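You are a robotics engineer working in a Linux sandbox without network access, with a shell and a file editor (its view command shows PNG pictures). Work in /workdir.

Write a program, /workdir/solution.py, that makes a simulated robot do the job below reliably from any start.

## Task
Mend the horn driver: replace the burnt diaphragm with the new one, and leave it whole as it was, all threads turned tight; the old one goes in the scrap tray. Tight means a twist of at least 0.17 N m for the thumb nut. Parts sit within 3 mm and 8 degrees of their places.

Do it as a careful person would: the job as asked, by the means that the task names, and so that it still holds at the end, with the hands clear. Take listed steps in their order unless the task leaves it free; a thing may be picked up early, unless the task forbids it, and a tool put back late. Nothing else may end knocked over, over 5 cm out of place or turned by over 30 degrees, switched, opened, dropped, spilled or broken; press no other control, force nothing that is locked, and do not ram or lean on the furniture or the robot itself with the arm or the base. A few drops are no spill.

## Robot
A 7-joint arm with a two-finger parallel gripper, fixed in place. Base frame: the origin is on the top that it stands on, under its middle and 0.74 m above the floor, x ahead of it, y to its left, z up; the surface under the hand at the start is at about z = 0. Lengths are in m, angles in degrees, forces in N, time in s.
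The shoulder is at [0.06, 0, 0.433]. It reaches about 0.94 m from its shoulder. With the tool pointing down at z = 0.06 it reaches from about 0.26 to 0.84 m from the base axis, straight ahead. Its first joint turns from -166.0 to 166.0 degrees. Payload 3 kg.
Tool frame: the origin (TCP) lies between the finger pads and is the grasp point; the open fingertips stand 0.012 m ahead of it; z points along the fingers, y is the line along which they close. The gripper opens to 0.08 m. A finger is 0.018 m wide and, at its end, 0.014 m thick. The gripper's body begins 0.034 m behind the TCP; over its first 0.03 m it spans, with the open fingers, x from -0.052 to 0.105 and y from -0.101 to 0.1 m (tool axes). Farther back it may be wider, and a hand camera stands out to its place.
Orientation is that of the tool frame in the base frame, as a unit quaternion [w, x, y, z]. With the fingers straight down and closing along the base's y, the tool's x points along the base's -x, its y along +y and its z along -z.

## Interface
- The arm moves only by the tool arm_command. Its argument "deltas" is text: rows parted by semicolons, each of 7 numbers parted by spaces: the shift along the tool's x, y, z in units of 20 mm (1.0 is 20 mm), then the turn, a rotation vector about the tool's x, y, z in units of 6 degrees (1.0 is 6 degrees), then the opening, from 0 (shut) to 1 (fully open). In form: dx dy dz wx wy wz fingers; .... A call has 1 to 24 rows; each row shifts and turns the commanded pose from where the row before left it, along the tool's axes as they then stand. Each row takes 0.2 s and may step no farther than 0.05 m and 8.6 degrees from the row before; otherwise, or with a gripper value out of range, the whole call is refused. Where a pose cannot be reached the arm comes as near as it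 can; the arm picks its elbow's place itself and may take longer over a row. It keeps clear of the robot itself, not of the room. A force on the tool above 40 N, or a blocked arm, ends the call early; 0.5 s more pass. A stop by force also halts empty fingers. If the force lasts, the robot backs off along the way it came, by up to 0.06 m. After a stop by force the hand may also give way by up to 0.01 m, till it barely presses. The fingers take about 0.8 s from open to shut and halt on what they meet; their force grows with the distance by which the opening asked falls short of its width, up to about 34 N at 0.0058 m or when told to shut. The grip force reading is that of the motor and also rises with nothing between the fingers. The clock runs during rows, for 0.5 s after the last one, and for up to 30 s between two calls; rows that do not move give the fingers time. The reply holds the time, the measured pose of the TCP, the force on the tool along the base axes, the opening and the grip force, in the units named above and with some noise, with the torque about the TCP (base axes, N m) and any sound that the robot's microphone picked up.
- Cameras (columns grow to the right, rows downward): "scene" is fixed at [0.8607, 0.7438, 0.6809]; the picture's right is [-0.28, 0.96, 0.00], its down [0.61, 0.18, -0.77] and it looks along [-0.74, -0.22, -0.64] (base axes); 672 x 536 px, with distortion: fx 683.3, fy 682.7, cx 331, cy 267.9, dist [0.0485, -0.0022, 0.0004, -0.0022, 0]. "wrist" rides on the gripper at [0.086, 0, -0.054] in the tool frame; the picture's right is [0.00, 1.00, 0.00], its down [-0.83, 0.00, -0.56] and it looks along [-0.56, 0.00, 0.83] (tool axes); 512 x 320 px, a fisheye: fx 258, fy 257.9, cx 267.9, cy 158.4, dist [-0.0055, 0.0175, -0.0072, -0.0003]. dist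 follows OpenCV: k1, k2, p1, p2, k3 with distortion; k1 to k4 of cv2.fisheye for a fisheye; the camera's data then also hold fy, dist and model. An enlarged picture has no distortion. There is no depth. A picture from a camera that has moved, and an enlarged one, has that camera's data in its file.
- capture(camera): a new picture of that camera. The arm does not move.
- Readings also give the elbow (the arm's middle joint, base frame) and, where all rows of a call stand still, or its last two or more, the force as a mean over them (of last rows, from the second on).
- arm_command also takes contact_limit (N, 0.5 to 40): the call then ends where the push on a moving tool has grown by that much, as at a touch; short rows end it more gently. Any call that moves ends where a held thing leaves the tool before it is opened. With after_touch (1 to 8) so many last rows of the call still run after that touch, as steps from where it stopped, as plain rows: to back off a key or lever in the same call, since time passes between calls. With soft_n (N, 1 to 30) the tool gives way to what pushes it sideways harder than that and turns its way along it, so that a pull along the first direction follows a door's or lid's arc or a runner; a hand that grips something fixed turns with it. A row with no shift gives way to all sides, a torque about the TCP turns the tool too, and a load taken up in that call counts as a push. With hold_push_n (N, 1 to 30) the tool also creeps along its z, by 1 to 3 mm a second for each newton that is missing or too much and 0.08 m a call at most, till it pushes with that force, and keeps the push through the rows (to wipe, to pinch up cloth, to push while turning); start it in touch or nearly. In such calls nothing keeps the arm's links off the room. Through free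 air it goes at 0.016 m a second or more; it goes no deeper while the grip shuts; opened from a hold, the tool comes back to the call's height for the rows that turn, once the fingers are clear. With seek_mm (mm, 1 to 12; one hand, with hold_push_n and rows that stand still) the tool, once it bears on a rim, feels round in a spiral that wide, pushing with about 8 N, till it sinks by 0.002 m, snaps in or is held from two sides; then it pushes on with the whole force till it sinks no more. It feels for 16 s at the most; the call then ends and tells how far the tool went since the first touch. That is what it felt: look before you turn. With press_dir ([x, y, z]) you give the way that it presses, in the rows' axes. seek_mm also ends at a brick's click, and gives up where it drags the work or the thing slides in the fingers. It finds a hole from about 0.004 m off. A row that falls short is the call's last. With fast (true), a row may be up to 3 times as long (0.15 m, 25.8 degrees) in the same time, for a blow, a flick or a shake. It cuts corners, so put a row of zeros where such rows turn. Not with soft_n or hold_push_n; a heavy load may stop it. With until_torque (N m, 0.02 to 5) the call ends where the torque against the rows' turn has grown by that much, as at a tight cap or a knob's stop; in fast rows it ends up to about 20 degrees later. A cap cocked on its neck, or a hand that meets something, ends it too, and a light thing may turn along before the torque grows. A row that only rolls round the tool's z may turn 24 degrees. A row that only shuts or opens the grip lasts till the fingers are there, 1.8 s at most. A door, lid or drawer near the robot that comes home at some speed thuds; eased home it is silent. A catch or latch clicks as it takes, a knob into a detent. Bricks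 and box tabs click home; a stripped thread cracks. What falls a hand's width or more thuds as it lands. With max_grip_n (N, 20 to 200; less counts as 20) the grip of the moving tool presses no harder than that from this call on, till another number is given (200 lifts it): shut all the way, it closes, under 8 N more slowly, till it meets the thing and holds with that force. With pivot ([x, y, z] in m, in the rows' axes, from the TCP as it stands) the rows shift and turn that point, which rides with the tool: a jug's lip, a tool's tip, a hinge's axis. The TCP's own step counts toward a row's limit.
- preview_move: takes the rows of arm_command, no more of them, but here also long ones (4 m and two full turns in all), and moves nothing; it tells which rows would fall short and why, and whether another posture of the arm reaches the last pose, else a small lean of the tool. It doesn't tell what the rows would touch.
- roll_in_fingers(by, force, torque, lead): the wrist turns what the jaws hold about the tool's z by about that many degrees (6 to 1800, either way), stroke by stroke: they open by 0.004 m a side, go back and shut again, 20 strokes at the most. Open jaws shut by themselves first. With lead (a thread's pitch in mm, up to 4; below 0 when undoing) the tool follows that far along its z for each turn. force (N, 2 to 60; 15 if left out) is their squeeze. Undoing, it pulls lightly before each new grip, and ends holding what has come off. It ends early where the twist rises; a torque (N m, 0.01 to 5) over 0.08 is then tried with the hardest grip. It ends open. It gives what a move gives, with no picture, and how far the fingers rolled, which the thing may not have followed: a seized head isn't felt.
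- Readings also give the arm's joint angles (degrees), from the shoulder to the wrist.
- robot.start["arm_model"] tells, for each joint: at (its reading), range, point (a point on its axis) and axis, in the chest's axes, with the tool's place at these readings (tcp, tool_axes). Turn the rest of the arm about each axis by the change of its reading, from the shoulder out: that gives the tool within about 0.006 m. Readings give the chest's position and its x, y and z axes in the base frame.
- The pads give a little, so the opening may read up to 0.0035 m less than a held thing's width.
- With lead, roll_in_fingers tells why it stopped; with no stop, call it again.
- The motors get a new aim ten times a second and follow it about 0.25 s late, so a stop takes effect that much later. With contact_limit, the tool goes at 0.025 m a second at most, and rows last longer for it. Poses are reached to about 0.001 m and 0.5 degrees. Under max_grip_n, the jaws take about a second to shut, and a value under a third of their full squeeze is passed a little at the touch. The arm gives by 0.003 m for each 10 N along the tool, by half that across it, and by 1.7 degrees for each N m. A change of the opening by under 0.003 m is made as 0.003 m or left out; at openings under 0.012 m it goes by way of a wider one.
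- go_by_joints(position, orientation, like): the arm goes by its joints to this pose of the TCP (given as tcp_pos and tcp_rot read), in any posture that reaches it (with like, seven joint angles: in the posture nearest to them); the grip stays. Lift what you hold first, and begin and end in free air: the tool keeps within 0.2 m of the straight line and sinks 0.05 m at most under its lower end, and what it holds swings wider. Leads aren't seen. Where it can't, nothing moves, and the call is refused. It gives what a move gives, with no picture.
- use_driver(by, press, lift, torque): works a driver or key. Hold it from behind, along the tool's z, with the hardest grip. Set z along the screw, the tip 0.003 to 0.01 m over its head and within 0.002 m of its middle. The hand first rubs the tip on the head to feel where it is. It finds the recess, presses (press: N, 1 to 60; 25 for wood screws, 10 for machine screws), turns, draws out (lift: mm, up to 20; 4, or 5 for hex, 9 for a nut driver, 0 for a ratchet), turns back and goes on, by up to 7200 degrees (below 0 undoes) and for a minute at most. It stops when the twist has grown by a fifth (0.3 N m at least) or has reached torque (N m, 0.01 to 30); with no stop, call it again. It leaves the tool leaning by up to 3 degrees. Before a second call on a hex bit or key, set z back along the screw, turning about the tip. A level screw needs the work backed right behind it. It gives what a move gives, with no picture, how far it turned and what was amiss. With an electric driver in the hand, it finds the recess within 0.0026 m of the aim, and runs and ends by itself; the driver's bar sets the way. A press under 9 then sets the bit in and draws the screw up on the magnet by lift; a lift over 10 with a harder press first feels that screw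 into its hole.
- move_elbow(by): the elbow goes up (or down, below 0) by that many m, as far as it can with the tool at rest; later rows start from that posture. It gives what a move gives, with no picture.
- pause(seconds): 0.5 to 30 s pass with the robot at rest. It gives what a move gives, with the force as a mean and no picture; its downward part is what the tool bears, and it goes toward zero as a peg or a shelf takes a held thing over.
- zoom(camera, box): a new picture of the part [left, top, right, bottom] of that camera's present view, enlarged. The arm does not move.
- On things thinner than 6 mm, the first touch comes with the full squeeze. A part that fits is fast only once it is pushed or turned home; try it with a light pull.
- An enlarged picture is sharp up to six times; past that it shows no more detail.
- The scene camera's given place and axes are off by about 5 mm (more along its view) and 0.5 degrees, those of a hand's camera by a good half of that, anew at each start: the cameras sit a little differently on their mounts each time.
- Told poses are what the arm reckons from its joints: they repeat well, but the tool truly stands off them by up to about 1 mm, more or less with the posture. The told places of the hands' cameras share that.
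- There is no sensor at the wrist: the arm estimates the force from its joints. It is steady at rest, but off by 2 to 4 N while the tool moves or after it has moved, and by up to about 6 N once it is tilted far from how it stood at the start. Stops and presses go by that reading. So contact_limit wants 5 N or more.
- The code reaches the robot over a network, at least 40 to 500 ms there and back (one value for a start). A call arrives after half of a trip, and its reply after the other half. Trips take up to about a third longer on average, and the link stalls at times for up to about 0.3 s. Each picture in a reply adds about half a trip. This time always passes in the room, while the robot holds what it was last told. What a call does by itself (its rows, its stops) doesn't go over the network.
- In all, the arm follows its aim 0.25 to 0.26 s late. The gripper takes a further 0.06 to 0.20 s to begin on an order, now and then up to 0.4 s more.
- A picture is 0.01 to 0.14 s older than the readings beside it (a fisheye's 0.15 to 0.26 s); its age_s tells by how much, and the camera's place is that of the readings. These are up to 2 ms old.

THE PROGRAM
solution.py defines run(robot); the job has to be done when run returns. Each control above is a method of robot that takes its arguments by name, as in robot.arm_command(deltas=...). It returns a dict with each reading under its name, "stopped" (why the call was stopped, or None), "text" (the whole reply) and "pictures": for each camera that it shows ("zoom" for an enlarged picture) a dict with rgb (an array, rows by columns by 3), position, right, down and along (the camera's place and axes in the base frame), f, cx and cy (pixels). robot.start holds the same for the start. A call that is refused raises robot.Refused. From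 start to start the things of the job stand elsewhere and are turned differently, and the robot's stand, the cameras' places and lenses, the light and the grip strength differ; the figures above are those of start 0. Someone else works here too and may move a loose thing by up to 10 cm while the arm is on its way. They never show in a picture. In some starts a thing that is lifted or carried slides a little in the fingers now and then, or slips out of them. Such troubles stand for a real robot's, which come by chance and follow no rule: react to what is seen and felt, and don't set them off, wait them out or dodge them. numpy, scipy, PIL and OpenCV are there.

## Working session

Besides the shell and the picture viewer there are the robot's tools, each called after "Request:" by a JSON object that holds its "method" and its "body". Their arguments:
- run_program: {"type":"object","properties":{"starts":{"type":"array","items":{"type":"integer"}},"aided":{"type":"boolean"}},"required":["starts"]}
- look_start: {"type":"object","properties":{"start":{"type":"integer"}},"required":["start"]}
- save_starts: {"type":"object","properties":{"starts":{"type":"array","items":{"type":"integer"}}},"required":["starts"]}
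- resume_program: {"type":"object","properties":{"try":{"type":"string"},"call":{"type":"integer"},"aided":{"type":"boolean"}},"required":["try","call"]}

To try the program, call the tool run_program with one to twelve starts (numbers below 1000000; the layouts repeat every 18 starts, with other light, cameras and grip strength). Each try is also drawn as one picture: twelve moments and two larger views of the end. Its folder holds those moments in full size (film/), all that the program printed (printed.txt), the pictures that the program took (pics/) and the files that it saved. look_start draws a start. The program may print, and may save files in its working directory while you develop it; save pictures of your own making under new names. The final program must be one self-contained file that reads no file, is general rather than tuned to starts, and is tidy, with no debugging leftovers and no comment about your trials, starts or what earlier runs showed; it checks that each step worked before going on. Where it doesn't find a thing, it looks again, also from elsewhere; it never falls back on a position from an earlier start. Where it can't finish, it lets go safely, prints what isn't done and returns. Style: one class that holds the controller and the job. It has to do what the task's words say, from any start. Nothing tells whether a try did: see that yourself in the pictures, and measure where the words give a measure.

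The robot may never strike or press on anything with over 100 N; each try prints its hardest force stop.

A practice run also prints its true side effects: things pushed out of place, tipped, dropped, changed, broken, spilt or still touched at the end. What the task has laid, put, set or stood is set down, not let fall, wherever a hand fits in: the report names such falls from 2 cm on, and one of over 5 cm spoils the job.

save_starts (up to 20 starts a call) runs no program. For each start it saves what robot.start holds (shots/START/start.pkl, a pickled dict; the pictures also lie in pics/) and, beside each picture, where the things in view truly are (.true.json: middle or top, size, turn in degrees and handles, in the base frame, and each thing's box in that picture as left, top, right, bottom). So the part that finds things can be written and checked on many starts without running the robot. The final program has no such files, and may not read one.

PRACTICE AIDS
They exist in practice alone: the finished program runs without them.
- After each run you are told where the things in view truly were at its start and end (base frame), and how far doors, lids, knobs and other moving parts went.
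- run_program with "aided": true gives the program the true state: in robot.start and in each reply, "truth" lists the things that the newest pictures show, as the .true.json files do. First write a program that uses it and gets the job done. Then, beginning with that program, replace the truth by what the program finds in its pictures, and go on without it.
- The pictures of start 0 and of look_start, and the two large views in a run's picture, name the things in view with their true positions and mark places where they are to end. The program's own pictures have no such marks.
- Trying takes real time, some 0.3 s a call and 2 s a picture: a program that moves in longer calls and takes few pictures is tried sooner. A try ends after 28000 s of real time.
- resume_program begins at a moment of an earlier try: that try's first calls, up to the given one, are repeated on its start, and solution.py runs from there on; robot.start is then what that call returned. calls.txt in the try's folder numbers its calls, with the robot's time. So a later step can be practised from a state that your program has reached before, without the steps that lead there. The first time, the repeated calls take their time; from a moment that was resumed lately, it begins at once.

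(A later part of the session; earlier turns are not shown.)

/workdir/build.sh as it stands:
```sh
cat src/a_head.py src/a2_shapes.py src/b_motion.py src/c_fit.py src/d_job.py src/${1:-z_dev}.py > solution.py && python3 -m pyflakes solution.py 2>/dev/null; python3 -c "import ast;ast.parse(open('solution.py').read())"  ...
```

```bash
cd /workdir && cat mkflip.py && python3 mkflip.py && sh build.sh z_flip
```

```text
s=open('src/z_dev.py').read().split('def run(robot):')[0]
open('src/z_flip.py','w').write(s+"""
def run(robot):
    job = Dev(Proxy(robot))
    def righten():
        job.pick(NEW)
        if tilt_of(FINGERS_DOWN @ job.in_hand[1]) > 4: raise LookupError('askew')
        job.park()
    try:
        job.attempt(job.survey)
        for name in (*NUTS, COVER): job.attempt(job.put_aside, name)
        job.attempt(job.scrap_burnt)
        job.say('--- begin')
        job.lie = True; job.attempt(righten); job.say('--- overturned')
        job.lie = False; job.attempt(job.put_on, NEW); job.say('--- fitted', [(t['centre'], t['tilt']) for t in job.robot.truth if t['name'] == NEW])
    except Exception: print(traceback.format_exc())
    _print('\\n'.join(l[:110] for l in _out if any(k in l for k in ('Setback','---','Trace','Error')) and 'askew' not in l)[-700:])
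""")
1674 solution.py
```

Request:
{"method": "run_program", "body": {"starts": [1028,1029,1026,1035,109], "aided": true}}

```text
start 1028: the program ran to its end; ended at 851 s after 437 calls; force stops 0; side effects: none; picture: runs/071_start1028/film.png
truly, at the start (base frame, m): new diaphragm middle [0.044, -0.591, 0.007], turned 165.0 degrees; driver cover middle [0.17, -0.5, 0.063], turned 90.0 degrees; thumb nut middle [0.124, -0.5, 0.073], turned 90.0 degrees; thumb nut middle [0.193, -0.54, 0.073], turned 90.0 degrees; thumb nut middle [0.193, -0.46, 0.073], turned 90.0 degrees; scrap top [0.15, -0.2, 0.004], turned 86.0 degrees; driver magnet middle [0.17, -0.5, 0.033], turned 90.0 degrees; scrap tray middle [0.15, -0.2, 0.014], turned 86.0 degrees
truly, at the end (base frame, m): new diaphragm middle [0.17, -0.5, 0.056], turned -89.0 degrees; driver cover middle [0.361, -0.339, 0.011], turned 93.0 degrees; thumb nut middle [0.324, -0.455, 0.016], turned -86.0 degrees; thumb nut middle [0.26, -0.633, 0.016], turned -68.0 degrees; thumb nut middle [0.32, -0.546, 0.016], turned -40.0 degrees; burnt diaphragm middle [0.157, -0.194, 0.011], turned 60.0 degrees; scrap top [0.15, -0.2, 0.004], turned 86.0 degrees; driver magnet middle [0.17, -0.5, 0.033], turned 90.0 degrees; cork rest middle [0.18, -0.73, 0.009], turned 98.0 degrees; scrap tray middle [0.15, -0.2, 0.014], turned 86.0 degrees; driver leaflet middle [-0.161, -0.474, 0.133], turned 90.0 degrees
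[213 481s] --- begin
[333 682s] --- overturned
[437 850s] --- fitted [([0.17, -0.5, 0.056], 0)]

start 1029: the program ran to its end; ended at 780 s after 452 calls; force stops 0; side effects: none; picture: runs/071_start1029/film.png
truly, at the start (base frame, m): new diaphragm middle [0.067, -0.777, 0.011], turned 39.0 degrees; driver cover middle [0.12, -0.5, 0.063], turned 90.0 degrees; thumb nut middle [0.074, -0.5, 0.073], turned 90.0 degrees; thumb nut middle [0.143, -0.54, 0.073], turned 90.0 degrees; thumb nut middle [0.143, -0.46, 0.073], turned 90.0 degrees; scrap top [0.1, -0.2, 0.004], turned 86.0 degrees; driver leaflet middle [-0.176, -0.483, 0.133], turned 97.0 degrees; driver magnet middle [0.12, -0.5, 0.033], turned 90.0 degrees
truly, at the end (base frame, m): new diaphragm middle [0.12, -0.499, 0.056], turned 90.0 degrees; driver cover middle [0.338, -0.53, 0.011], turned 87.0 degrees; thumb nut middle [0.243, -0.603, 0.016], turned -46.0 degrees; thumb nut middle [0.17, -0.652, 0.016], turned -69.0 degrees; thumb nut middle [0.256, -0.416, 0.016], turned -68.0 degrees; burnt diaphragm middle [0.1, -0.214, 0.011], turned -175.0 degrees; scrap top [0.1, -0.2, 0.004], turned 86.0 degrees; driver magnet middle [0.12, -0.499, 0.033], turned 90.0 degrees; cork rest middle [0.054, -0.713, 0.009], turned 78.0 degrees; driver leaflet middle [-0.176, -0.483, 0.133], turned 97.0 degrees; scrap tray middle [0.1, -0.2, 0.014], turned 86.0 degrees
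Setback: the first nut slipped out of the fingers.
[258 505s] --- begin
[344 633s] --- overturned
[452 780s] --- fitted [([0.12, -0.499, 0.056], 0)]

start 1026: the program ran to its end; ended at 844 s after 419 calls; force stops 0; side effects: none; picture: runs/071_start1026/film.png
truly, at the start (base frame, m): new diaphragm middle [0.026, 0.519, 0.017], turned -152.0 degrees; driver cover middle [0.155, 0.552, 0.063], turned 45.0 degrees; thumb nut middle [0.123, 0.584, 0.073], turned 45.0 degrees; thumb nut middle [0.144, 0.507, 0.073], turned 45.0 degrees; thumb nut middle [0.2, 0.563, 0.073], turned 45.0 degrees; scrap top [0.354, 0.778, 0.004], turned 41.0 degrees; cork rest middle [0.032, 0.47, 0.009], turned 44.0 degrees; driver leaflet middle [0.013, 0.764, 0.133], turned 50.0 degrees; driver magnet middle [0.156, 0.552, 0.033], turned 45.0 degrees
truly, at the end (base frame, m): new diaphragm middle [0.155, 0.551, 0.056], turned 45.0 degrees; driver cover middle [0.421, 0.552, 0.011], turned 47.0 degrees; thumb nut middle [0.302, 0.616, 0.016], turned -112.0 degrees; thumb nut middle [0.263, 0.433, 0.016], turned 178.0 degrees; thumb nut middle [0.31, 0.507, 0.016], turned -137.0 degrees; burnt diaphragm middle [0.343, 0.775, 0.011], turned -67.0 degrees; scrap top [0.351, 0.777, 0.004], turned 41.0 degrees; driver magnet middle [0.156, 0.551, 0.033], turned 45.0 degrees; cork rest middle [0.032, 0.47, 0.009], turned 44.0 degrees; driver leaflet middle [0.013, 0.764, 0.133], turned 50.0 degrees; scrap tray middle [0.351, 0.777, 0.014], turned 41.0 degrees
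[209 467s] --- begin
Setback: it found no way there; nothing moved.
Setback: the new diaphragm met something on its way down.
[319 683s] --- overturned
[419 843s] --- fitted [([0.155, 0.551, 0.056], 0)]

start 1035: the program ran to its end; ended at 763 s after 453 calls; force stops 0; side effects: none; picture: runs/071_start1035/film.png
truly, at the start (base frame, m): new diaphragm middle [0.396, 0.216, 0.013], turned -78.0 degrees; driver cover middle [0.509, 0.269, 0.063], turned 45.0 degrees; thumb nut middle [0.477, 0.301, 0.073], turned 45.0 degrees; thumb nut middle [0.497, 0.224, 0.073], turned 45.0 degrees; thumb nut middle [0.554, 0.28, 0.073], turned 45.0 degrees; scrap top [0.707, 0.495, 0.004], turned 41.0 degrees; driver magnet middle [0.509, 0.269, 0.033], turned 45.0 degrees; cork rest middle [0.328, 0.201, 0.009], turned 51.0 degrees; driver leaflet middle [0.294, 0.481, 0.133], turned 41.0 degrees; scrap tray middle [0.707, 0.495, 0.014], turned 41.0 degrees
truly, at the end (base frame, m): new diaphragm middle [0.509, 0.269, 0.056], turned 45.0 degrees; driver cover middle [0.697, 0.061, 0.011], turned 36.0 degrees; thumb nut middle [0.599, 0.136, 0.016], turned -133.0 degrees; thumb nut middle [0.664, 0.224, 0.016], turned -112.0 degrees; thumb nut middle [0.515, 0.108, 0.016], turned -159.0 degrees; burnt diaphragm middle [0.701, 0.487, 0.011], turned 35.0 degrees; scrap top [0.707, 0.49, 0.004], turned 41.0 degrees; driver magnet middle [0.509, 0.268, 0.033], turned 45.0 degrees; cork rest middle [0.328, 0.201, 0.009], turned 51.0 degrees; driver leaflet middle [0.294, 0.481, 0.133], turned 41.0 degrees; scrap tray middle [0.707, 0.49, 0.014], turned 41.0 degrees
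[224 436s] --- begin
[347 619s] --- overturned
[453 763s] --- fitted [([0.509, 0.269, 0.056], 0)]

start 109: the program ran to its end; ended at 800 s after 446 calls; force stops 0; side effects: none; picture: runs/071_start109/film.png
truly, at the start (base frame, m): new diaphragm middle [0.228, 0.715, 0.007], turned -153.0 degrees; driver cover middle [0.281, 0.6, 0.063], turned -90.0 degrees; thumb nut middle [0.326, 0.6, 0.073], turned -90.0 degrees; thumb nut middle [0.257, 0.64, 0.073], turned -90.0 degrees; thumb nut middle [0.257, 0.56, 0.073], turned -90.0 degrees; scrap top [0.3, 0.3, 0.004], turned -94.0 degrees
truly, at the end (base frame, m): new diaphragm middle [0.28, 0.6, 0.056], turned -90.0 degrees; driver cover middle [0.02, 0.656, 0.011], turned -86.0 degrees; thumb nut middle [0.116, 0.507, 0.016], turned 106.0 degrees; thumb nut middle [0.12, 0.589, 0.016], turned 110.0 degrees; thumb nut middle [0.181, 0.474, 0.016], turned 73.0 degrees; burnt diaphragm middle [0.298, 0.3, 0.011], turned -75.0 degrees; scrap top [0.3, 0.3, 0.004], turned -94.0 degrees; driver magnet middle [0.279, 0.6, 0.033], turned -90.0 degrees; cork rest middle [0.27, 0.83, 0.009], turned -82.0 degrees; driver leaflet middle [0.551, 0.644, 0.133], turned -105.0 degrees; scrap tray middle [0.3, 0.3, 0.014], turned -94.0 degrees
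[229 486s] --- begin
[323 629s] --- overturned
[446 800s] --- fitted [([0.28, 0.6, 0.056], 0)]
```

```bash
cd /workdir && ls runs | tail -8 && for s in 1028 1029 1026 1035 109; do tail -4 runs/071_start$s/log.txt | cut -c1-160; ls runs/071_start$s/pics/*zoom*.png | tail -1; done
python3 - <<'E'
import glob
from PIL import Image, ImageDraw
ims=[]
for s in (1028,1029,1026,1035,109):
    f=sorted(glob.glob(f'runs/071_start{s}/pics/*zoom*.png'))[-1]
    im=Image.open(f).convert('RGB'); im.thumbnail((380,380)); ImageDraw.Draw(im).text((4,4),str(s),fill=(255,255,0)); ims.append(im)
W=Image.new('RGB',(380*5,380))
for i,im in enumerate(ims): W.paste(im,(380*i,0))
W.save('v/flip071.png')
E
```

```text
068_start1029
069_start1029
070_start1029
071_start1026
071_start1028
071_start1029
071_start1035
071_start109
[432 845s] lower new diaphragm [ 170.6 -499.7   65.5] turn-az 78 lean [0. 0.] above 0.3 miss [-0.4 -0.2  0.3]
[437 850s] driver [ 170.  -500.1    0. ] yaw -29.8 tilt 0.0 sup 0.92 pins 120 true [ 170. -500.   33.] yaw 90.0 tilt 0
[437 850s] tabs True 
[437 850s] --- fitted [([0.17, -0.5, 0.056], 0)]
runs/071_start1028/pics/486_zoom.png
[447 775s] lower new diaphragm [ 120.  -499.    64.6] turn-az 24 lean [0. 0.] above 0.2 miss [ 0.1  0.1 -0.2]
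[452 780s] driver [ 120.  -498.6    0. ] yaw -29.8 tilt 0.0 sup 0.96 pins 120 true [ 120. -499.   33.] yaw 90.0 tilt 0
[452 780s] tabs True 
[452 780s] --- fitted [([0.12, -0.499, 0.056], 0)]
runs/071_start1029/pics/498_zoom.png
[414 837s] lower new diaphragm [154.8 551.3  64.9] turn-az 55 lean [0. 0.] above 0.6 miss [-0.3 -0.  -0. ]
[419 843s] driver [155.3 551.2   0. ] yaw 45.1 tilt 0.0 sup 0.82 pins 0 true [156. 551.  33.] yaw 45.0 tilt 0
[419 843s] tabs True 
[419 843s] --- fitted [([0.155, 0.551, 0.056], 0)]
runs/071_start1026/pics/468_zoom.png
[448 758s] lower new diaphragm [508.5 268.8  65.9] turn-az 103 lean [0. 0.] above 0.1 miss [0.1 0.4 0.6]
[453 763s] driver [508.9 268.8   0. ] yaw 44.1 tilt 0.0 sup 0.88 pins 0 true [509. 268.  33.] yaw 45.0 tilt 0
[453 763s] tabs True 
[453 763s] --- fitted [([0.509, 0.269, 0.056], 0)]
runs/071_start1035/pics/500_zoom.png
[441 795s] lower new diaphragm [278.9 599.   65.1] turn-az -10 lean [0. 0.] above 0.1 miss [0.9 0.1 0.2]
[446 800s] driver [279.2 599.5   0. ] yaw 30.1 tilt 0.0 sup 0.77 pins 60 true [279. 600.  33.] yaw -90.0 tilt 0
[446 800s] tabs True 
[446 800s] --- fitted [([0.28, 0.6, 0.056], 0)]
runs/071_start109/pics/494_zoom.png
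```

View /workdir/v/flip071.png

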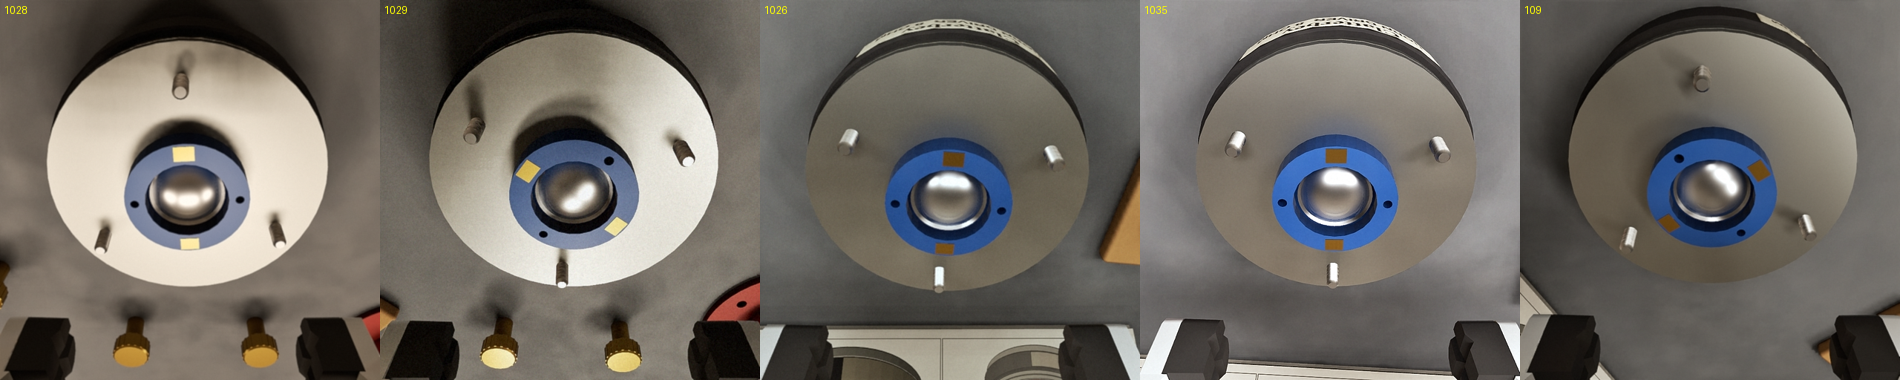

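```bash
cd /workdir && sh build.sh z_final && awk 'length>110' solution.py | wc -l && grep -n -i "truth\|open(\|pickle\|debug" solution.py; cp solution.py sol_final4.py; rm -rf src_v9; cp -r src src_v9; tail -5 solution.py; md5sum solution.py
```

```text
1559 solution.py
0
        self.withdraw()


def run(robot):
    HornDriverJob(robot).run()
b8b09a170ef3c8a0ee0ef82fee1b994b  solution.py
```

Request:
{"method": "run_program", "body": {"starts": [1044,1045,1046,1047,1048,1049,1050,1051,1052,1053,1054,1055]}}

```text
start 1044: the program ran to its end; ended at 1238 s after 540 calls; force stops 0; side effects: none; picture: runs/072_start1044/film.png
truly, at the start (base frame, m): new diaphragm middle [0.026, 0.519, 0.017], turned -152.0 degrees; driver cover middle [0.155, 0.552, 0.063], turned 45.0 degrees; thumb nut middle [0.123, 0.584, 0.073], turned 45.0 degrees; thumb nut middle [0.144, 0.507, 0.073], turned 45.0 degrees; thumb nut middle [0.2, 0.563, 0.073], turned 45.0 degrees; scrap top [0.354, 0.778, 0.004], turned 41.0 degrees; driver magnet middle [0.156, 0.552, 0.033], turned 45.0 degrees; cork rest middle [0.032, 0.47, 0.009], turned 44.0 degrees; driver leaflet middle [0.013, 0.764, 0.133], turned 50.0 degrees
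truly, at the end (base frame, m): driver cover middle [0.156, 0.552, 0.063], turned 45.0 degrees; thumb nut middle [0.123, 0.584, 0.072], turned -113.0 degrees; thumb nut middle [0.144, 0.507, 0.072], turned -117.0 degrees; thumb nut middle [0.2, 0.563, 0.072], turned -69.0 degrees; burnt diaphragm middle [0.346, 0.776, 0.011], turned -59.0 degrees; scrap top [0.352, 0.777, 0.004], turned 41.0 degrees; driver magnet middle [0.156, 0.551, 0.033], turned 45.0 degrees; cork rest middle [0.032, 0.47, 0.009], turned 43.0 degrees; driver leaflet middle [0.013, 0.764, 0.133], turned 50.0 degrees; scrap tray middle [0.352, 0.777, 0.014], turned 41.0 degrees
Setback: the new diaphragm sits askew in the fingers.
The driver is mended.

start 1045: the program ran to its end; ended at 1367 s after 561 calls; force stops 0; side effects: none; picture: runs/072_start1045/film.png
truly, at the start (base frame, m): new diaphragm middle [0.228, 0.715, 0.007], turned -153.0 degrees; driver cover middle [0.281, 0.6, 0.063], turned -90.0 degrees; thumb nut middle [0.326, 0.6, 0.073], turned -90.0 degrees; thumb nut middle [0.257, 0.64, 0.073], turned -90.0 degrees; thumb nut middle [0.257, 0.56, 0.073], turned -90.0 degrees; scrap top [0.3, 0.3, 0.004], turned -94.0 degrees; scrap tray middle [0.3, 0.3, 0.014], turned -94.0 degrees
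truly, at the end (base frame, m): driver cover middle [0.279, 0.599, 0.063], turned -91.0 degrees; thumb nut middle [0.325, 0.599, 0.072], turned 168.0 degrees; thumb nut middle [0.257, 0.64, 0.072], turned -94.0 degrees; thumb nut middle [0.256, 0.56, 0.072], turned 168.0 degrees; burnt diaphragm middle [0.299, 0.301, 0.011], turned -78.0 degrees; scrap top [0.3, 0.3, 0.004], turned -94.0 degrees; driver magnet middle [0.279, 0.599, 0.033], turned -91.0 degrees; driver leaflet middle [0.551, 0.644, 0.133], turned -105.0 degrees; cork rest middle [0.27, 0.83, 0.009], turned -82.0 degrees; scrap tray middle [0.3, 0.3, 0.014], turned -94.0 degrees
Setback: this hold on the new diaphragm does not suit its seat.
The driver is mended.

start 1046: the program ran to its end; ended at 1144 s after 518 calls; force stops 0; side effects: none; picture: runs/072_start1046/film.png
truly, at the start (base frame, m): new diaphragm middle [0.044, -0.591, 0.007], turned 165.0 degrees; driver cover middle [0.17, -0.5, 0.063], turned 90.0 degrees; thumb nut middle [0.124, -0.5, 0.073], turned 90.0 degrees; thumb nut middle [0.193, -0.54, 0.073], turned 90.0 degrees; thumb nut middle [0.193, -0.46, 0.073], turned 90.0 degrees; scrap top [0.15, -0.2, 0.004], turned 86.0 degrees; driver magnet middle [0.17, -0.5, 0.033], turned 90.0 degrees; driver leaflet middle [-0.161, -0.474, 0.133], turned 90.0 degrees; cork rest middle [0.18, -0.73, 0.009], turned 98.0 degrees; scrap tray middle [0.15, -0.2, 0.014], turned 86.0 degrees
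truly, at the end (base frame, m): driver cover middle [0.17, -0.501, 0.063], turned 89.0 degrees; thumb nut middle [0.125, -0.5, 0.072], turned -14.0 degrees; thumb nut middle [0.193, -0.54, 0.072], turned 5.0 degrees; thumb nut middle [0.194, -0.461, 0.072], turned 0.0 degrees; burnt diaphragm middle [0.154, -0.198, 0.011], turned 63.0 degrees; scrap top [0.15, -0.2, 0.004], turned 86.0 degrees; driver magnet middle [0.171, -0.501, 0.033], turned 90.0 degrees; cork rest middle [0.18, -0.73, 0.009], turned 98.0 degrees; driver leaflet middle [-0.161, -0.474, 0.133], turned 90.0 degrees; scrap tray middle [0.15, -0.2, 0.014], turned 86.0 degrees
The driver is mended.

start 1047: the program ran to its end; ended at 1566 s after 587 calls; force stops 0; side effects: none; picture: runs/072_start1047/film.png
truly, at the start (base frame, m): new diaphragm middle [0.067, -0.777, 0.011], turned 39.0 degrees; driver cover middle [0.12, -0.5, 0.063], turned 90.0 degrees; thumb nut middle [0.074, -0.5, 0.073], turned 90.0 degrees; thumb nut middle [0.143, -0.54, 0.073], turned 90.0 degrees; thumb nut middle [0.143, -0.46, 0.073], turned 90.0 degrees; scrap top [0.1, -0.2, 0.004], turned 86.0 degrees; driver leaflet middle [-0.176, -0.483, 0.133], turned 97.0 degrees; driver magnet middle [0.12, -0.5, 0.033], turned 90.0 degrees; cork rest middle [0.054, -0.713, 0.009], turned 78.0 degrees; scrap tray middle [0.1, -0.2, 0.014], turned 86.0 degrees
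truly, at the end (base frame, m): driver cover middle [0.118, -0.5, 0.063], turned 89.0 degrees; thumb nut middle [0.073, -0.499, 0.072], turned -10.0 degrees; thumb nut middle [0.141, -0.541, 0.072], turned 123.0 degrees; thumb nut middle [0.143, -0.461, 0.072], turned 86.0 degrees; burnt diaphragm middle [0.094, -0.214, 0.011], turned -178.0 degrees; scrap top [0.1, -0.2, 0.004], turned 86.0 degrees; driver magnet middle [0.119, -0.5, 0.033], turned 89.0 degrees; cork rest middle [0.054, -0.713, 0.009], turned 78.0 degrees; driver leaflet middle [-0.176, -0.483, 0.133], turned 97.0 degrees; scrap tray middle [0.1, -0.2, 0.014], turned 86.0 degrees
Setback: the new diaphragm sits askew in the fingers.
Setback: the third nut slides in the fingers.
The driver is mended.

start 1048: the program ran to its end; ended at 1156 s after 514 calls; force stops 0; side effects: none; picture: runs/072_start1048/film.png
truly, at the start (base frame, m): new diaphragm middle [0.321, -0.637, 0.007], turned -81.0 degrees; driver cover middle [0.22, -0.4, 0.063], turned 90.0 degrees; thumb nut middle [0.174, -0.4, 0.073], turned 90.0 degrees; thumb nut middle [0.243, -0.44, 0.073], turned 90.0 degrees; thumb nut middle [0.243, -0.36, 0.073], turned 90.0 degrees; scrap top [0.2, -0.1, 0.004], turned 86.0 degrees; driver magnet middle [0.22, -0.4, 0.033], turned 90.0 degrees; scrap tray middle [0.2, -0.1, 0.014], turned 86.0 degrees; cork rest middle [0.286, -0.562, 0.009], turned 72.0 degrees
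truly, at the end (base frame, m): driver cover middle [0.219, -0.4, 0.063], turned 91.0 degrees; thumb nut middle [0.174, -0.4, 0.072], turned -12.0 degrees; thumb nut middle [0.243, -0.439, 0.072], turned 6.0 degrees; thumb nut middle [0.242, -0.359, 0.072], turned -7.0 degrees; burnt diaphragm middle [0.204, -0.094, 0.011], turned -117.0 degrees; scrap top [0.203, -0.095, 0.004], turned 86.0 degrees; driver magnet middle [0.22, -0.399, 0.033], turned 90.0 degrees; cork rest middle [0.286, -0.562, 0.009], turned 72.0 degrees; driver leaflet middle [-0.088, -0.45, 0.133], turned 95.0 degrees; scrap tray middle [0.203, -0.095, 0.014], turned 86.0 degrees
The driver is mended.

start 1049: the program ran to its end; ended at 1233 s after 509 calls; force stops 0; side effects: none; picture: runs/072_start1049/film.png
truly, at the start (base frame, m): new diaphragm middle [0.421, 0.581, 0.007], turned -163.0 degrees; driver cover middle [0.28, 0.6, 0.063], turned -90.0 degrees; thumb nut middle [0.326, 0.6, 0.073], turned -90.0 degrees; thumb nut middle [0.257, 0.64, 0.073], turned -90.0 degrees; thumb nut middle [0.257, 0.56, 0.073], turned -90.0 degrees; scrap top [0.3, 0.3, 0.004], turned -94.0 degrees; scrap tray middle [0.3, 0.3, 0.014], turned -94.0 degrees; driver leaflet middle [0.594, 0.559, 0.133], turned -98.0 degrees; driver magnet middle [0.28, 0.6, 0.033], turned -90.0 degrees
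truly, at the end (base frame, m): driver cover middle [0.281, 0.599, 0.063], turned -90.0 degrees; thumb nut middle [0.326, 0.6, 0.072], turned 168.0 degrees; thumb nut middle [0.257, 0.639, 0.072], turned -93.0 degrees; thumb nut middle [0.257, 0.559, 0.072], turned -180.0 degrees; burnt diaphragm middle [0.3, 0.301, 0.011], turned -72.0 degrees; scrap top [0.3, 0.3, 0.004], turned -94.0 degrees; driver magnet middle [0.28, 0.599, 0.033], turned -90.0 degrees; driver leaflet middle [0.594, 0.559, 0.133], turned -98.0 degrees; cork rest middle [0.27, 0.83, 0.009], turned -82.0 degrees; scrap tray middle [0.3, 0.3, 0.014], turned -94.0 degrees
The driver is mended.

start 1050: the program ran to its end; ended at 1388 s after 579 calls; force stops 0; side effects: none; picture: runs/072_start1050/film.png
truly, at the start (base frame, m): new diaphragm middle [0.794, 0.262, 0.007], turned -69.0 degrees; driver cover middle [0.65, 0.169, 0.063], turned 180.0 degrees; thumb nut middle [0.65, 0.124, 0.073], turned 180.0 degrees; thumb nut middle [0.69, 0.193, 0.073], turned 180.0 degrees; thumb nut middle [0.61, 0.193, 0.073], turned 180.0 degrees; scrap top [0.35, 0.15, 0.004], turned 176.0 degrees; driver magnet middle [0.65, 0.17, 0.033], turned 180.0 degrees; scrap tray middle [0.35, 0.15, 0.014], turned 176.0 degrees; driver leaflet middle [0.699, -0.074, 0.133], turned 172.0 degrees
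truly, at the end (base frame, m): driver cover middle [0.65, 0.166, 0.063], turned -180.0 degrees; thumb nut middle [0.65, 0.121, 0.072], turned 5.0 degrees; thumb nut middle [0.69, 0.191, 0.072], turned 72.0 degrees; thumb nut middle [0.61, 0.19, 0.072], turned 82.0 degrees; burnt diaphragm middle [0.352, 0.146, 0.011], turned 146.0 degrees; scrap top [0.35, 0.15, 0.004], turned 176.0 degrees; driver magnet middle [0.65, 0.167, 0.033], turned -180.0 degrees; driver leaflet middle [0.699, -0.074, 0.133], turned 172.0 degrees; cork rest middle [0.877, 0.27, 0.009], turned -141.0 degrees; scrap tray middle [0.35, 0.15, 0.014], turned 176.0 degrees
Setback: the third nut slipped out of the fingers.
Setback: the new diaphragm sits askew in the fingers.
The driver is mended.

start 1051: the program ran to its end; ended at 817 s after 440 calls; force stops 0; side effects: none; picture: runs/072_start1051/film.png
truly, at the start (base frame, m): new diaphragm middle [0.24, 0.752, 0.007], turned -69.0 degrees; driver cover middle [0.281, 0.5, 0.063], turned -90.0 degrees; thumb nut middle [0.326, 0.5, 0.073], turned -90.0 degrees; thumb nut middle [0.257, 0.54, 0.073], turned -90.0 degrees; thumb nut middle [0.257, 0.46, 0.073], turned -90.0 degrees; scrap top [0.3, 0.2, 0.004], turned -94.0 degrees; scrap tray middle [0.3, 0.2, 0.014], turned -94.0 degrees
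truly, at the end (base frame, m): new diaphragm middle [0.24, 0.752, 0.007], turned -69.0 degrees; driver cover middle [0.008, 0.442, 0.011], turned -96.0 degrees; thumb nut middle [0.065, 0.546, 0.016], turned 119.0 degrees; thumb nut middle [0.14, 0.576, 0.016], turned 80.0 degrees; thumb nut middle [0.12, 0.49, 0.016], turned 109.0 degrees; burnt diaphragm middle [0.314, 0.343, 0.007], turned -81.0 degrees; scrap top [0.3, 0.2, 0.004], turned -94.0 degrees; driver magnet middle [0.28, 0.5, 0.033], turned -90.0 degrees; scrap tray middle [0.3, 0.2, 0.014], turned -94.0 degrees; driver leaflet middle [0.555, 0.511, 0.133], turned -106.0 degrees; cork rest middle [0.208, 0.669, 0.009], turned -49.0 degrees
Setback: the burnt diaphragm slipped out of the fingers.
Setback: the hand does not get at the burnt diaphragm.
Setback: the hand does not get at the burnt diaphragm.
Setback: the hand does not get at the burnt diaphragm.
Setback: the hand does not get at the burnt diaphragm.
Setback: the hand does not get at the burnt diaphragm.
Setback: the hand does not get at the burnt diaphragm.
Setback: the hand does not get at the burnt diaphragm.
Setback: the hand does not get at the burnt diaphragm.
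Setback: the hand does not get at the burnt diaphragm.
Setback: the hand does not get at the burnt diaphragm.
Setback: the hand does not get at the burnt diaphragm.
Stopped: a step failed again and again. Not done: put the burnt diaphragm in the scrap tray, fit the new diaphragm, fit the cover, screw on the first nut, screw on the second nut, screw on the third nut, check the first nut, check the second nut, check the third nut

start 1052: the program ran to its end; ended at 1417 s after 591 calls; force stops 0; side effects: none; picture: runs/072_start1052/film.png
truly, at the start (base frame, m): new diaphragm middle [0.552, 0.465, 0.007], turned 39.0 degrees; driver cover middle [0.41, 0.509, 0.063], turned -135.0 degrees; thumb nut middle [0.443, 0.477, 0.073], turned -135.0 degrees; thumb nut middle [0.422, 0.554, 0.073], turned -135.0 degrees; thumb nut middle [0.366, 0.497, 0.073], turned -135.0 degrees; scrap top [0.212, 0.283, 0.004], turned -139.0 degrees; scrap tray middle [0.212, 0.283, 0.014], turned -139.0 degrees
truly, at the end (base frame, m): driver cover middle [0.412, 0.506, 0.063], turned -137.0 degrees; thumb nut middle [0.443, 0.474, 0.072], turned 136.0 degrees; thumb nut middle [0.424, 0.552, 0.072], turned 119.0 degrees; thumb nut middle [0.366, 0.497, 0.072], turned 119.0 degrees; burnt diaphragm middle [0.211, 0.282, 0.011], turned -174.0 degrees; scrap top [0.212, 0.283, 0.004], turned -139.0 degrees; driver magnet middle [0.411, 0.507, 0.033], turned -136.0 degrees; driver leaflet middle [0.657, 0.331, 0.133], turned -141.0 degrees; cork rest middle [0.566, 0.679, 0.009], turned -127.0 degrees; scrap tray middle [0.212, 0.283, 0.014], turned -139.0 degrees
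Setback: the new diaphragm sits askew in the fingers.
The driver is mended.

start 1053: the program ran to its end; ended at 1308 s after 547 calls; force stops 0; side effects: none; picture: runs/072_start1053/film.png
truly, at the start (base frame, m): new diaphragm middle [0.396, 0.216, 0.013], turned -78.0 degrees; driver cover middle [0.509, 0.269, 0.063], turned 45.0 degrees; thumb nut middle [0.477, 0.301, 0.073], turned 45.0 degrees; thumb nut middle [0.497, 0.224, 0.073], turned 45.0 degrees; thumb nut middle [0.554, 0.28, 0.073], turned 45.0 degrees; scrap top [0.707, 0.495, 0.004], turned 41.0 degrees; driver magnet middle [0.509, 0.269, 0.033], turned 45.0 degrees; driver leaflet middle [0.294, 0.481, 0.133], turned 41.0 degrees; cork rest middle [0.328, 0.201, 0.009], turned 51.0 degrees; scrap tray middle [0.707, 0.495, 0.014], turned 41.0 degrees
truly, at the end (base frame, m): driver cover middle [0.509, 0.268, 0.063], turned 44.0 degrees; thumb nut middle [0.477, 0.3, 0.072], turned 119.0 degrees; thumb nut middle [0.497, 0.223, 0.072], turned -72.0 degrees; thumb nut middle [0.554, 0.279, 0.072], turned -88.0 degrees; burnt diaphragm middle [0.702, 0.487, 0.011], turned 30.0 degrees; scrap top [0.707, 0.49, 0.004], turned 41.0 degrees; driver magnet middle [0.509, 0.267, 0.033], turned 44.0 degrees; cork rest middle [0.328, 0.201, 0.009], turned 51.0 degrees; scrap tray middle [0.707, 0.49, 0.014], turned 41.0 degrees; driver leaflet middle [0.294, 0.481, 0.133], turned 41.0 degrees
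Setback: the new diaphragm sits askew in the fingers.
The driver is mended.

start 1054: the program ran to its end; ended at 1168 s after 534 calls; force stops 1, the hardest at 40 N; side effects: none; picture: runs/072_start1054/film.png
truly, at the start (base frame, m): new diaphragm middle [0.789, 0.062, 0.013], turned 176.0 degrees; driver cover middle [0.55, 0.119, 0.063], turned 180.0 degrees; thumb nut middle [0.55, 0.074, 0.073], turned 180.0 degrees; thumb nut middle [0.59, 0.143, 0.073], turned 180.0 degrees; thumb nut middle [0.51, 0.143, 0.073], turned 180.0 degrees; scrap top [0.25, 0.1, 0.004], turned 176.0 degrees; driver leaflet middle [0.434, -0.144, 0.133], turned -170.0 degrees
truly, at the end (base frame, m): driver cover middle [0.55, 0.118, 0.063], turned 180.0 degrees; thumb nut middle [0.549, 0.072, 0.072], turned 88.0 degrees; thumb nut middle [0.59, 0.141, 0.072], turned -170.0 degrees; thumb nut middle [0.51, 0.142, 0.072], turned 80.0 degrees; burnt diaphragm middle [0.247, 0.095, 0.011], turned 140.0 degrees; scrap top [0.25, 0.1, 0.004], turned 176.0 degrees; driver magnet middle [0.55, 0.118, 0.033], turned 179.0 degrees; driver leaflet middle [0.434, -0.144, 0.133], turned -170.0 degrees; cork rest middle [0.745, 0.023, 0.009], turned -157.0 degrees; scrap tray middle [0.25, 0.1, 0.014], turned 176.0 degrees
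Setback: the new diaphragm sits askew in the fingers.
The driver is mended.

start 1055: the program ran to its end; ended at 1256 s after 631 calls; force stops 0; side effects: none; picture: runs/072_start1055/film.png
truly, at the start (base frame, m): new diaphragm middle [0.175, 0.749, 0.007], turned -156.0 degrees; driver cover middle [0.28, 0.5, 0.063], turned -90.0 degrees; thumb nut middle [0.326, 0.5, 0.073], turned -90.0 degrees; thumb nut middle [0.257, 0.54, 0.073], turned -90.0 degrees; thumb nut middle [0.257, 0.46, 0.073], turned -90.0 degrees; scrap top [0.3, 0.2, 0.004], turned -94.0 degrees; driver magnet middle [0.28, 0.5, 0.033], turned -90.0 degrees; cork rest middle [0.27, 0.73, 0.009], turned -82.0 degrees; driver leaflet middle [0.555, 0.517, 0.133], turned -99.0 degrees; scrap tray middle [0.3, 0.2, 0.014], turned -94.0 degrees
truly, at the end (base frame, m): driver cover middle [0.28, 0.499, 0.063], turned -90.0 degrees; thumb nut middle [0.326, 0.499, 0.072], turned -108.0 degrees; thumb nut middle [0.256, 0.538, 0.072], turned -180.0 degrees; thumb nut middle [0.257, 0.459, 0.072], turned 175.0 degrees; burnt diaphragm middle [0.298, 0.201, 0.011], turned -120.0 degrees; scrap top [0.3, 0.2, 0.004], turned -94.0 degrees; driver magnet middle [0.28, 0.499, 0.033], turned -90.0 degrees; driver leaflet middle [0.555, 0.517, 0.133], turned -99.0 degrees; cork rest middle [0.27, 0.73, 0.009], turned -82.0 degrees; scrap tray middle [0.3, 0.2, 0.014], turned -94.0 degrees
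Setback: the cover slipped out of the fingers.
Setback: the third nut slipped out of the fingers.
Setback: the third nut sits askew in the fingers.
The driver is mended.
```

```bash
cd /workdir && sed -n 185,300p runs/072_start1051/calls.txt | awk '{printf "%s:%s ", $1, $4}'; echo; ls runs/072_start1051/pics/*.png | sed 's/.*\///' | tr '\n' ' '
```

```text
185:arm_command 186:zoom 187:preview_move 188:arm_command 189:capture 190:preview_move 191:arm_command 192:zoom 193:preview_move 194:arm_command 195:arm_command 196:zoom 197:arm_command 198:arm_command 199:arm_command 200:arm_command 201:arm_command 202:arm_command 203:arm_command 204:zoom 205:preview_move 206:arm_command 207:arm_command 208:arm_command 209:preview_move 210:arm_command 211:capture 212:preview_move 213:arm_command 214:capture 215:zoom 216:preview_move 217:arm_command 218:zoom 219:capture 220:preview_move 221:arm_command 222:capture 223:zoom 224:preview_move 225:arm_command 226:zoom 227:capture 228:arm_command 229:arm_command 230:preview_move 231:arm_command 232:capture 233:preview_move 234:arm_command 235:capture 236:zoom 237:preview_move 238:arm_command 239:zoom 240:capture 241:preview_move 242:arm_command 243:capture 244:zoom 245:preview_move 246:arm_command 247:zoom 248:capture 249:arm_command 250:arm_command 251:preview_move 252:arm_command 253:capture 254:preview_move 255:arm_command 256:capture 257:zoom 258:preview_move 259:arm_command 260:zoom 261:capture 262:preview_move 263:arm_command 264:capture 265:zoom 266:preview_move 267:arm_command 268:zoom 269:capture 270:arm_command 271:arm_command 272:preview_move 273:arm_command 274:capture 275:preview_move 276:arm_command 277:capture 278:zoom 279:preview_move 280:arm_command 281:zoom 282:capture 283:preview_move 284:arm_command 285:capture 286:zoom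 287:preview_move 288:arm_command 289:zoom 290:capture 291:arm_command 292:arm_command 293:preview_move 294:arm_command 295:capture 296:preview_move 297:arm_command 298:capture 299:zoom 300:preview_move 
000_scene.png 000_wrist.png 005_wrist.png 006_scene.png 009_wrist.png 014_wrist.png 017_wrist.png 020_zoom.png 021_wrist.png 023_zoom.png 026_zoom.png 027_wrist.png 029_zoom.png 032_zoom.png 033_wrist.png 035_zoom.png 036_wrist.png 041_zoom.png 078_zoom.png 088_zoom.png 094_zoom.png 130_zoom.png 142_zoom.png 148_zoom.png 180_zoom.png 192_zoom.png 195_zoom.png 200_zoom.png 210_zoom.png 221_zoom.png 224_wrist.png 227_zoom.png 232_zoom.png 240_zoom.png 248_wrist.png 251_wrist.png 252_zoom.png 255_zoom.png 256_wrist.png 259_wrist.png 260_zoom.png 263_zoom.png 264_wrist.png 270_wrist.png 273_wrist.png 274_zoom.png 277_zoom.png 278_wrist.png 282_wrist.png 283_zoom.png 286_zoom.png 287_wrist.png 292_wrist.png 295_wrist.png 296_zoom.png 300_zoom.png 301_wrist.png 304_wrist.png 305_zoom.png 308_zoom.png 309_wrist.png 314_wrist.png 318_wrist.png 319_zoom.png 322_zoom.png 323_wrist.png 326_wrist.png 327_zoom.png 330_zoom.png 331_wrist.png 337_wrist.png 340_wrist.png 341_zoom.png 344_zoom.png 345_wrist.png 348_wrist.png 349_zoom.png 352_zoom.png 353_wrist.png 359_wrist.png 362_wrist.png 363_zoom.png 366_zoom.png 367_wrist.png 370_wrist.png 371_zoom.png 374_zoom.png 375_wrist.png 381_wrist.png 384_wrist.png 385_zoom.png 388_zoom.png 389_wrist.png 392_wrist.png 393_zoom.png 396_zoom.png 397_wrist.png 403_wrist.png 406_wrist.png 407_zoom.png 410_zoom.png 411_wrist.png 414_wrist.png 415_zoom.png 418_zoom.png 419_wrist.png 424_wrist.png 428_wrist.png 429_zoom.png 432_zoom.png 433_wrist.png 436_wrist.png 437_zoom.png 440_zoom.png 441_wrist.png 446_wrist.png 449_wrist.png 450_zoom.png 454_zoom.png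 455_wrist.png 458_wrist.png 459_zoom.png 462_zoom.png 463_wrist.png 468_wrist.png 471_wrist.png 472_zoom.png 475_zoom.png 476_wrist.png 479_wrist.png 480_zoom.png 484_zoom.png 485_wrist.png 
```

View /workdir/runs/072_start1051/film.png

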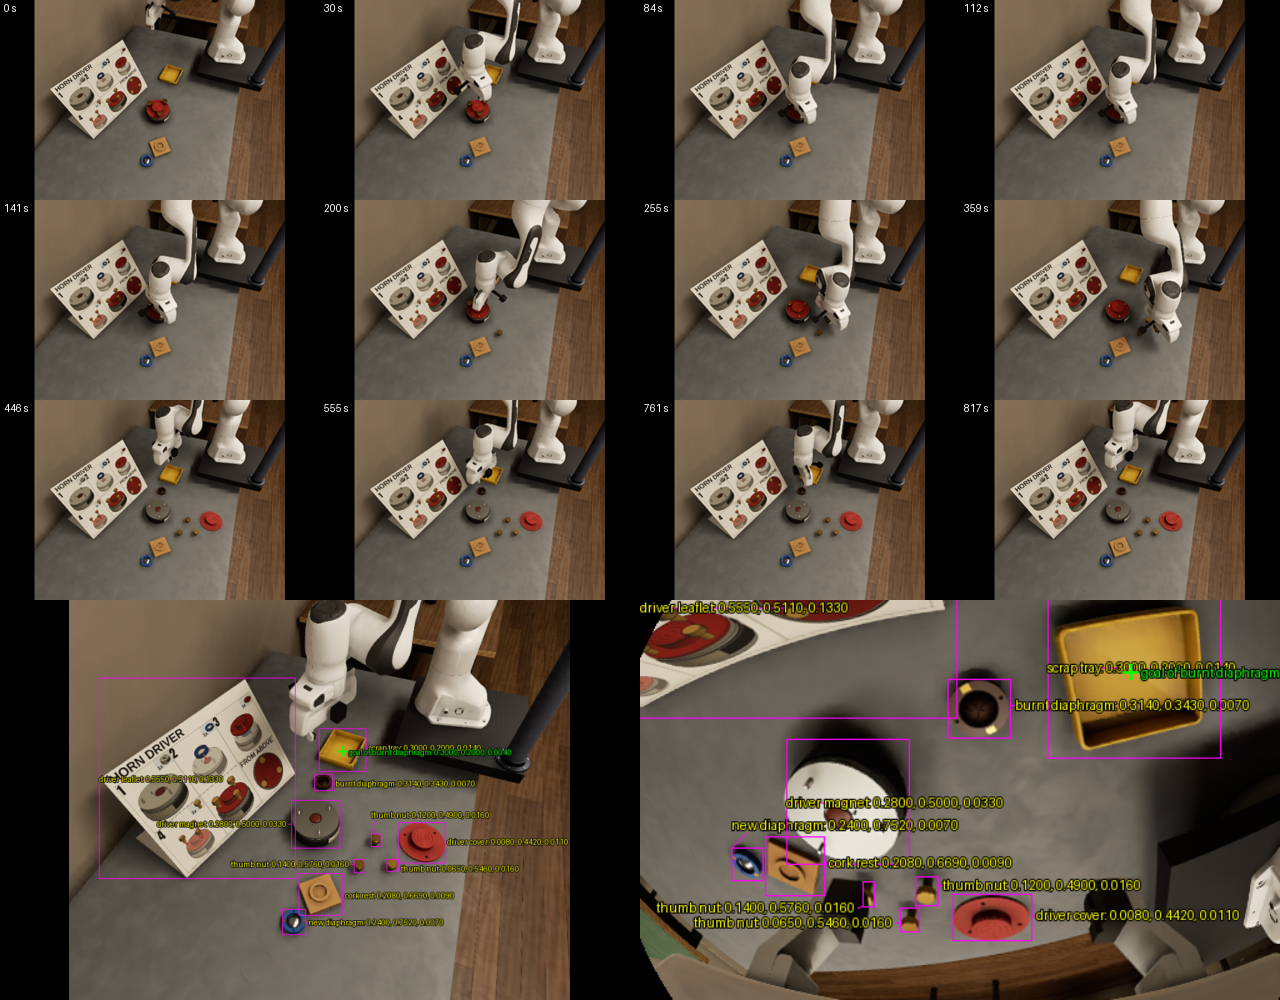

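```bash
cd /workdir && sh build.sh z_dev
```

```text
1663 solution.py
```

Request:
{"method": "run_program", "body": {"starts": [1051], "aided": true}}

```text
start 1051: the program ran to its end; ended at 663 s after 340 calls; force stops 0; side effects: none; picture: runs/073_start1051/film.png
truly, at the start (base frame, m): new diaphragm middle [0.24, 0.752, 0.007], turned -69.0 degrees; driver cover middle [0.281, 0.5, 0.063], turned -90.0 degrees; thumb nut middle [0.326, 0.5, 0.073], turned -90.0 degrees; thumb nut middle [0.257, 0.54, 0.073], turned -90.0 degrees; thumb nut middle [0.257, 0.46, 0.073], turned -90.0 degrees; scrap top [0.3, 0.2, 0.004], turned -94.0 degrees; scrap tray middle [0.3, 0.2, 0.014], turned -94.0 degrees
truly, at the end (base frame, m): new diaphragm middle [0.271, 0.832, 0.007], turned -65.0 degrees; driver cover middle [0.003, 0.519, 0.011], turned -94.0 degrees; thumb nut middle [0.115, 0.62, 0.016], turned 105.0 degrees; thumb nut middle [0.124, 0.534, 0.016], turned 93.0 degrees; thumb nut middle [0.131, 0.446, 0.016], turned 113.0 degrees; burnt diaphragm middle [0.296, 0.2, 0.011], turned -119.0 degrees; cork rest middle [0.208, 0.669, 0.009], turned -49.0 degrees; driver magnet middle [0.281, 0.499, 0.033], turned -90.0 degrees; driver leaflet middle [0.555, 0.511, 0.133], turned -106.0 degrees
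r where it was.
Setback: the hand does not get at the new diaphragm.
Setback: the hand does not get at the new diaphragm.
Setback: the hand does not get at the new diaphragm.
Setback: the hand does not get at the new diaphragm.
Setback: the hand does not get at the new diaphragm.
Setback: the hand does not get at the new diaphragm.
Setback: the hand does not get at the new diaphragm.
Setback: the hand does not get at the new diaphragm.
Setback: the hand does not get at the new diaphragm.
Setback: the hand does not get at the new diaphragm.
Setback: the hand does not get at the new diaphragm.
Traceback (most recent call last):
  File "solution.py", line 1654, in attempt
    try: return super().attempt(step, *a)
                ~~~~~~~~~~~~~
Stopped: a step failed again and again. Not done: fit the new diaphragm, fit the cover, screw on the first nut, screw on the second nut, screw on the
```

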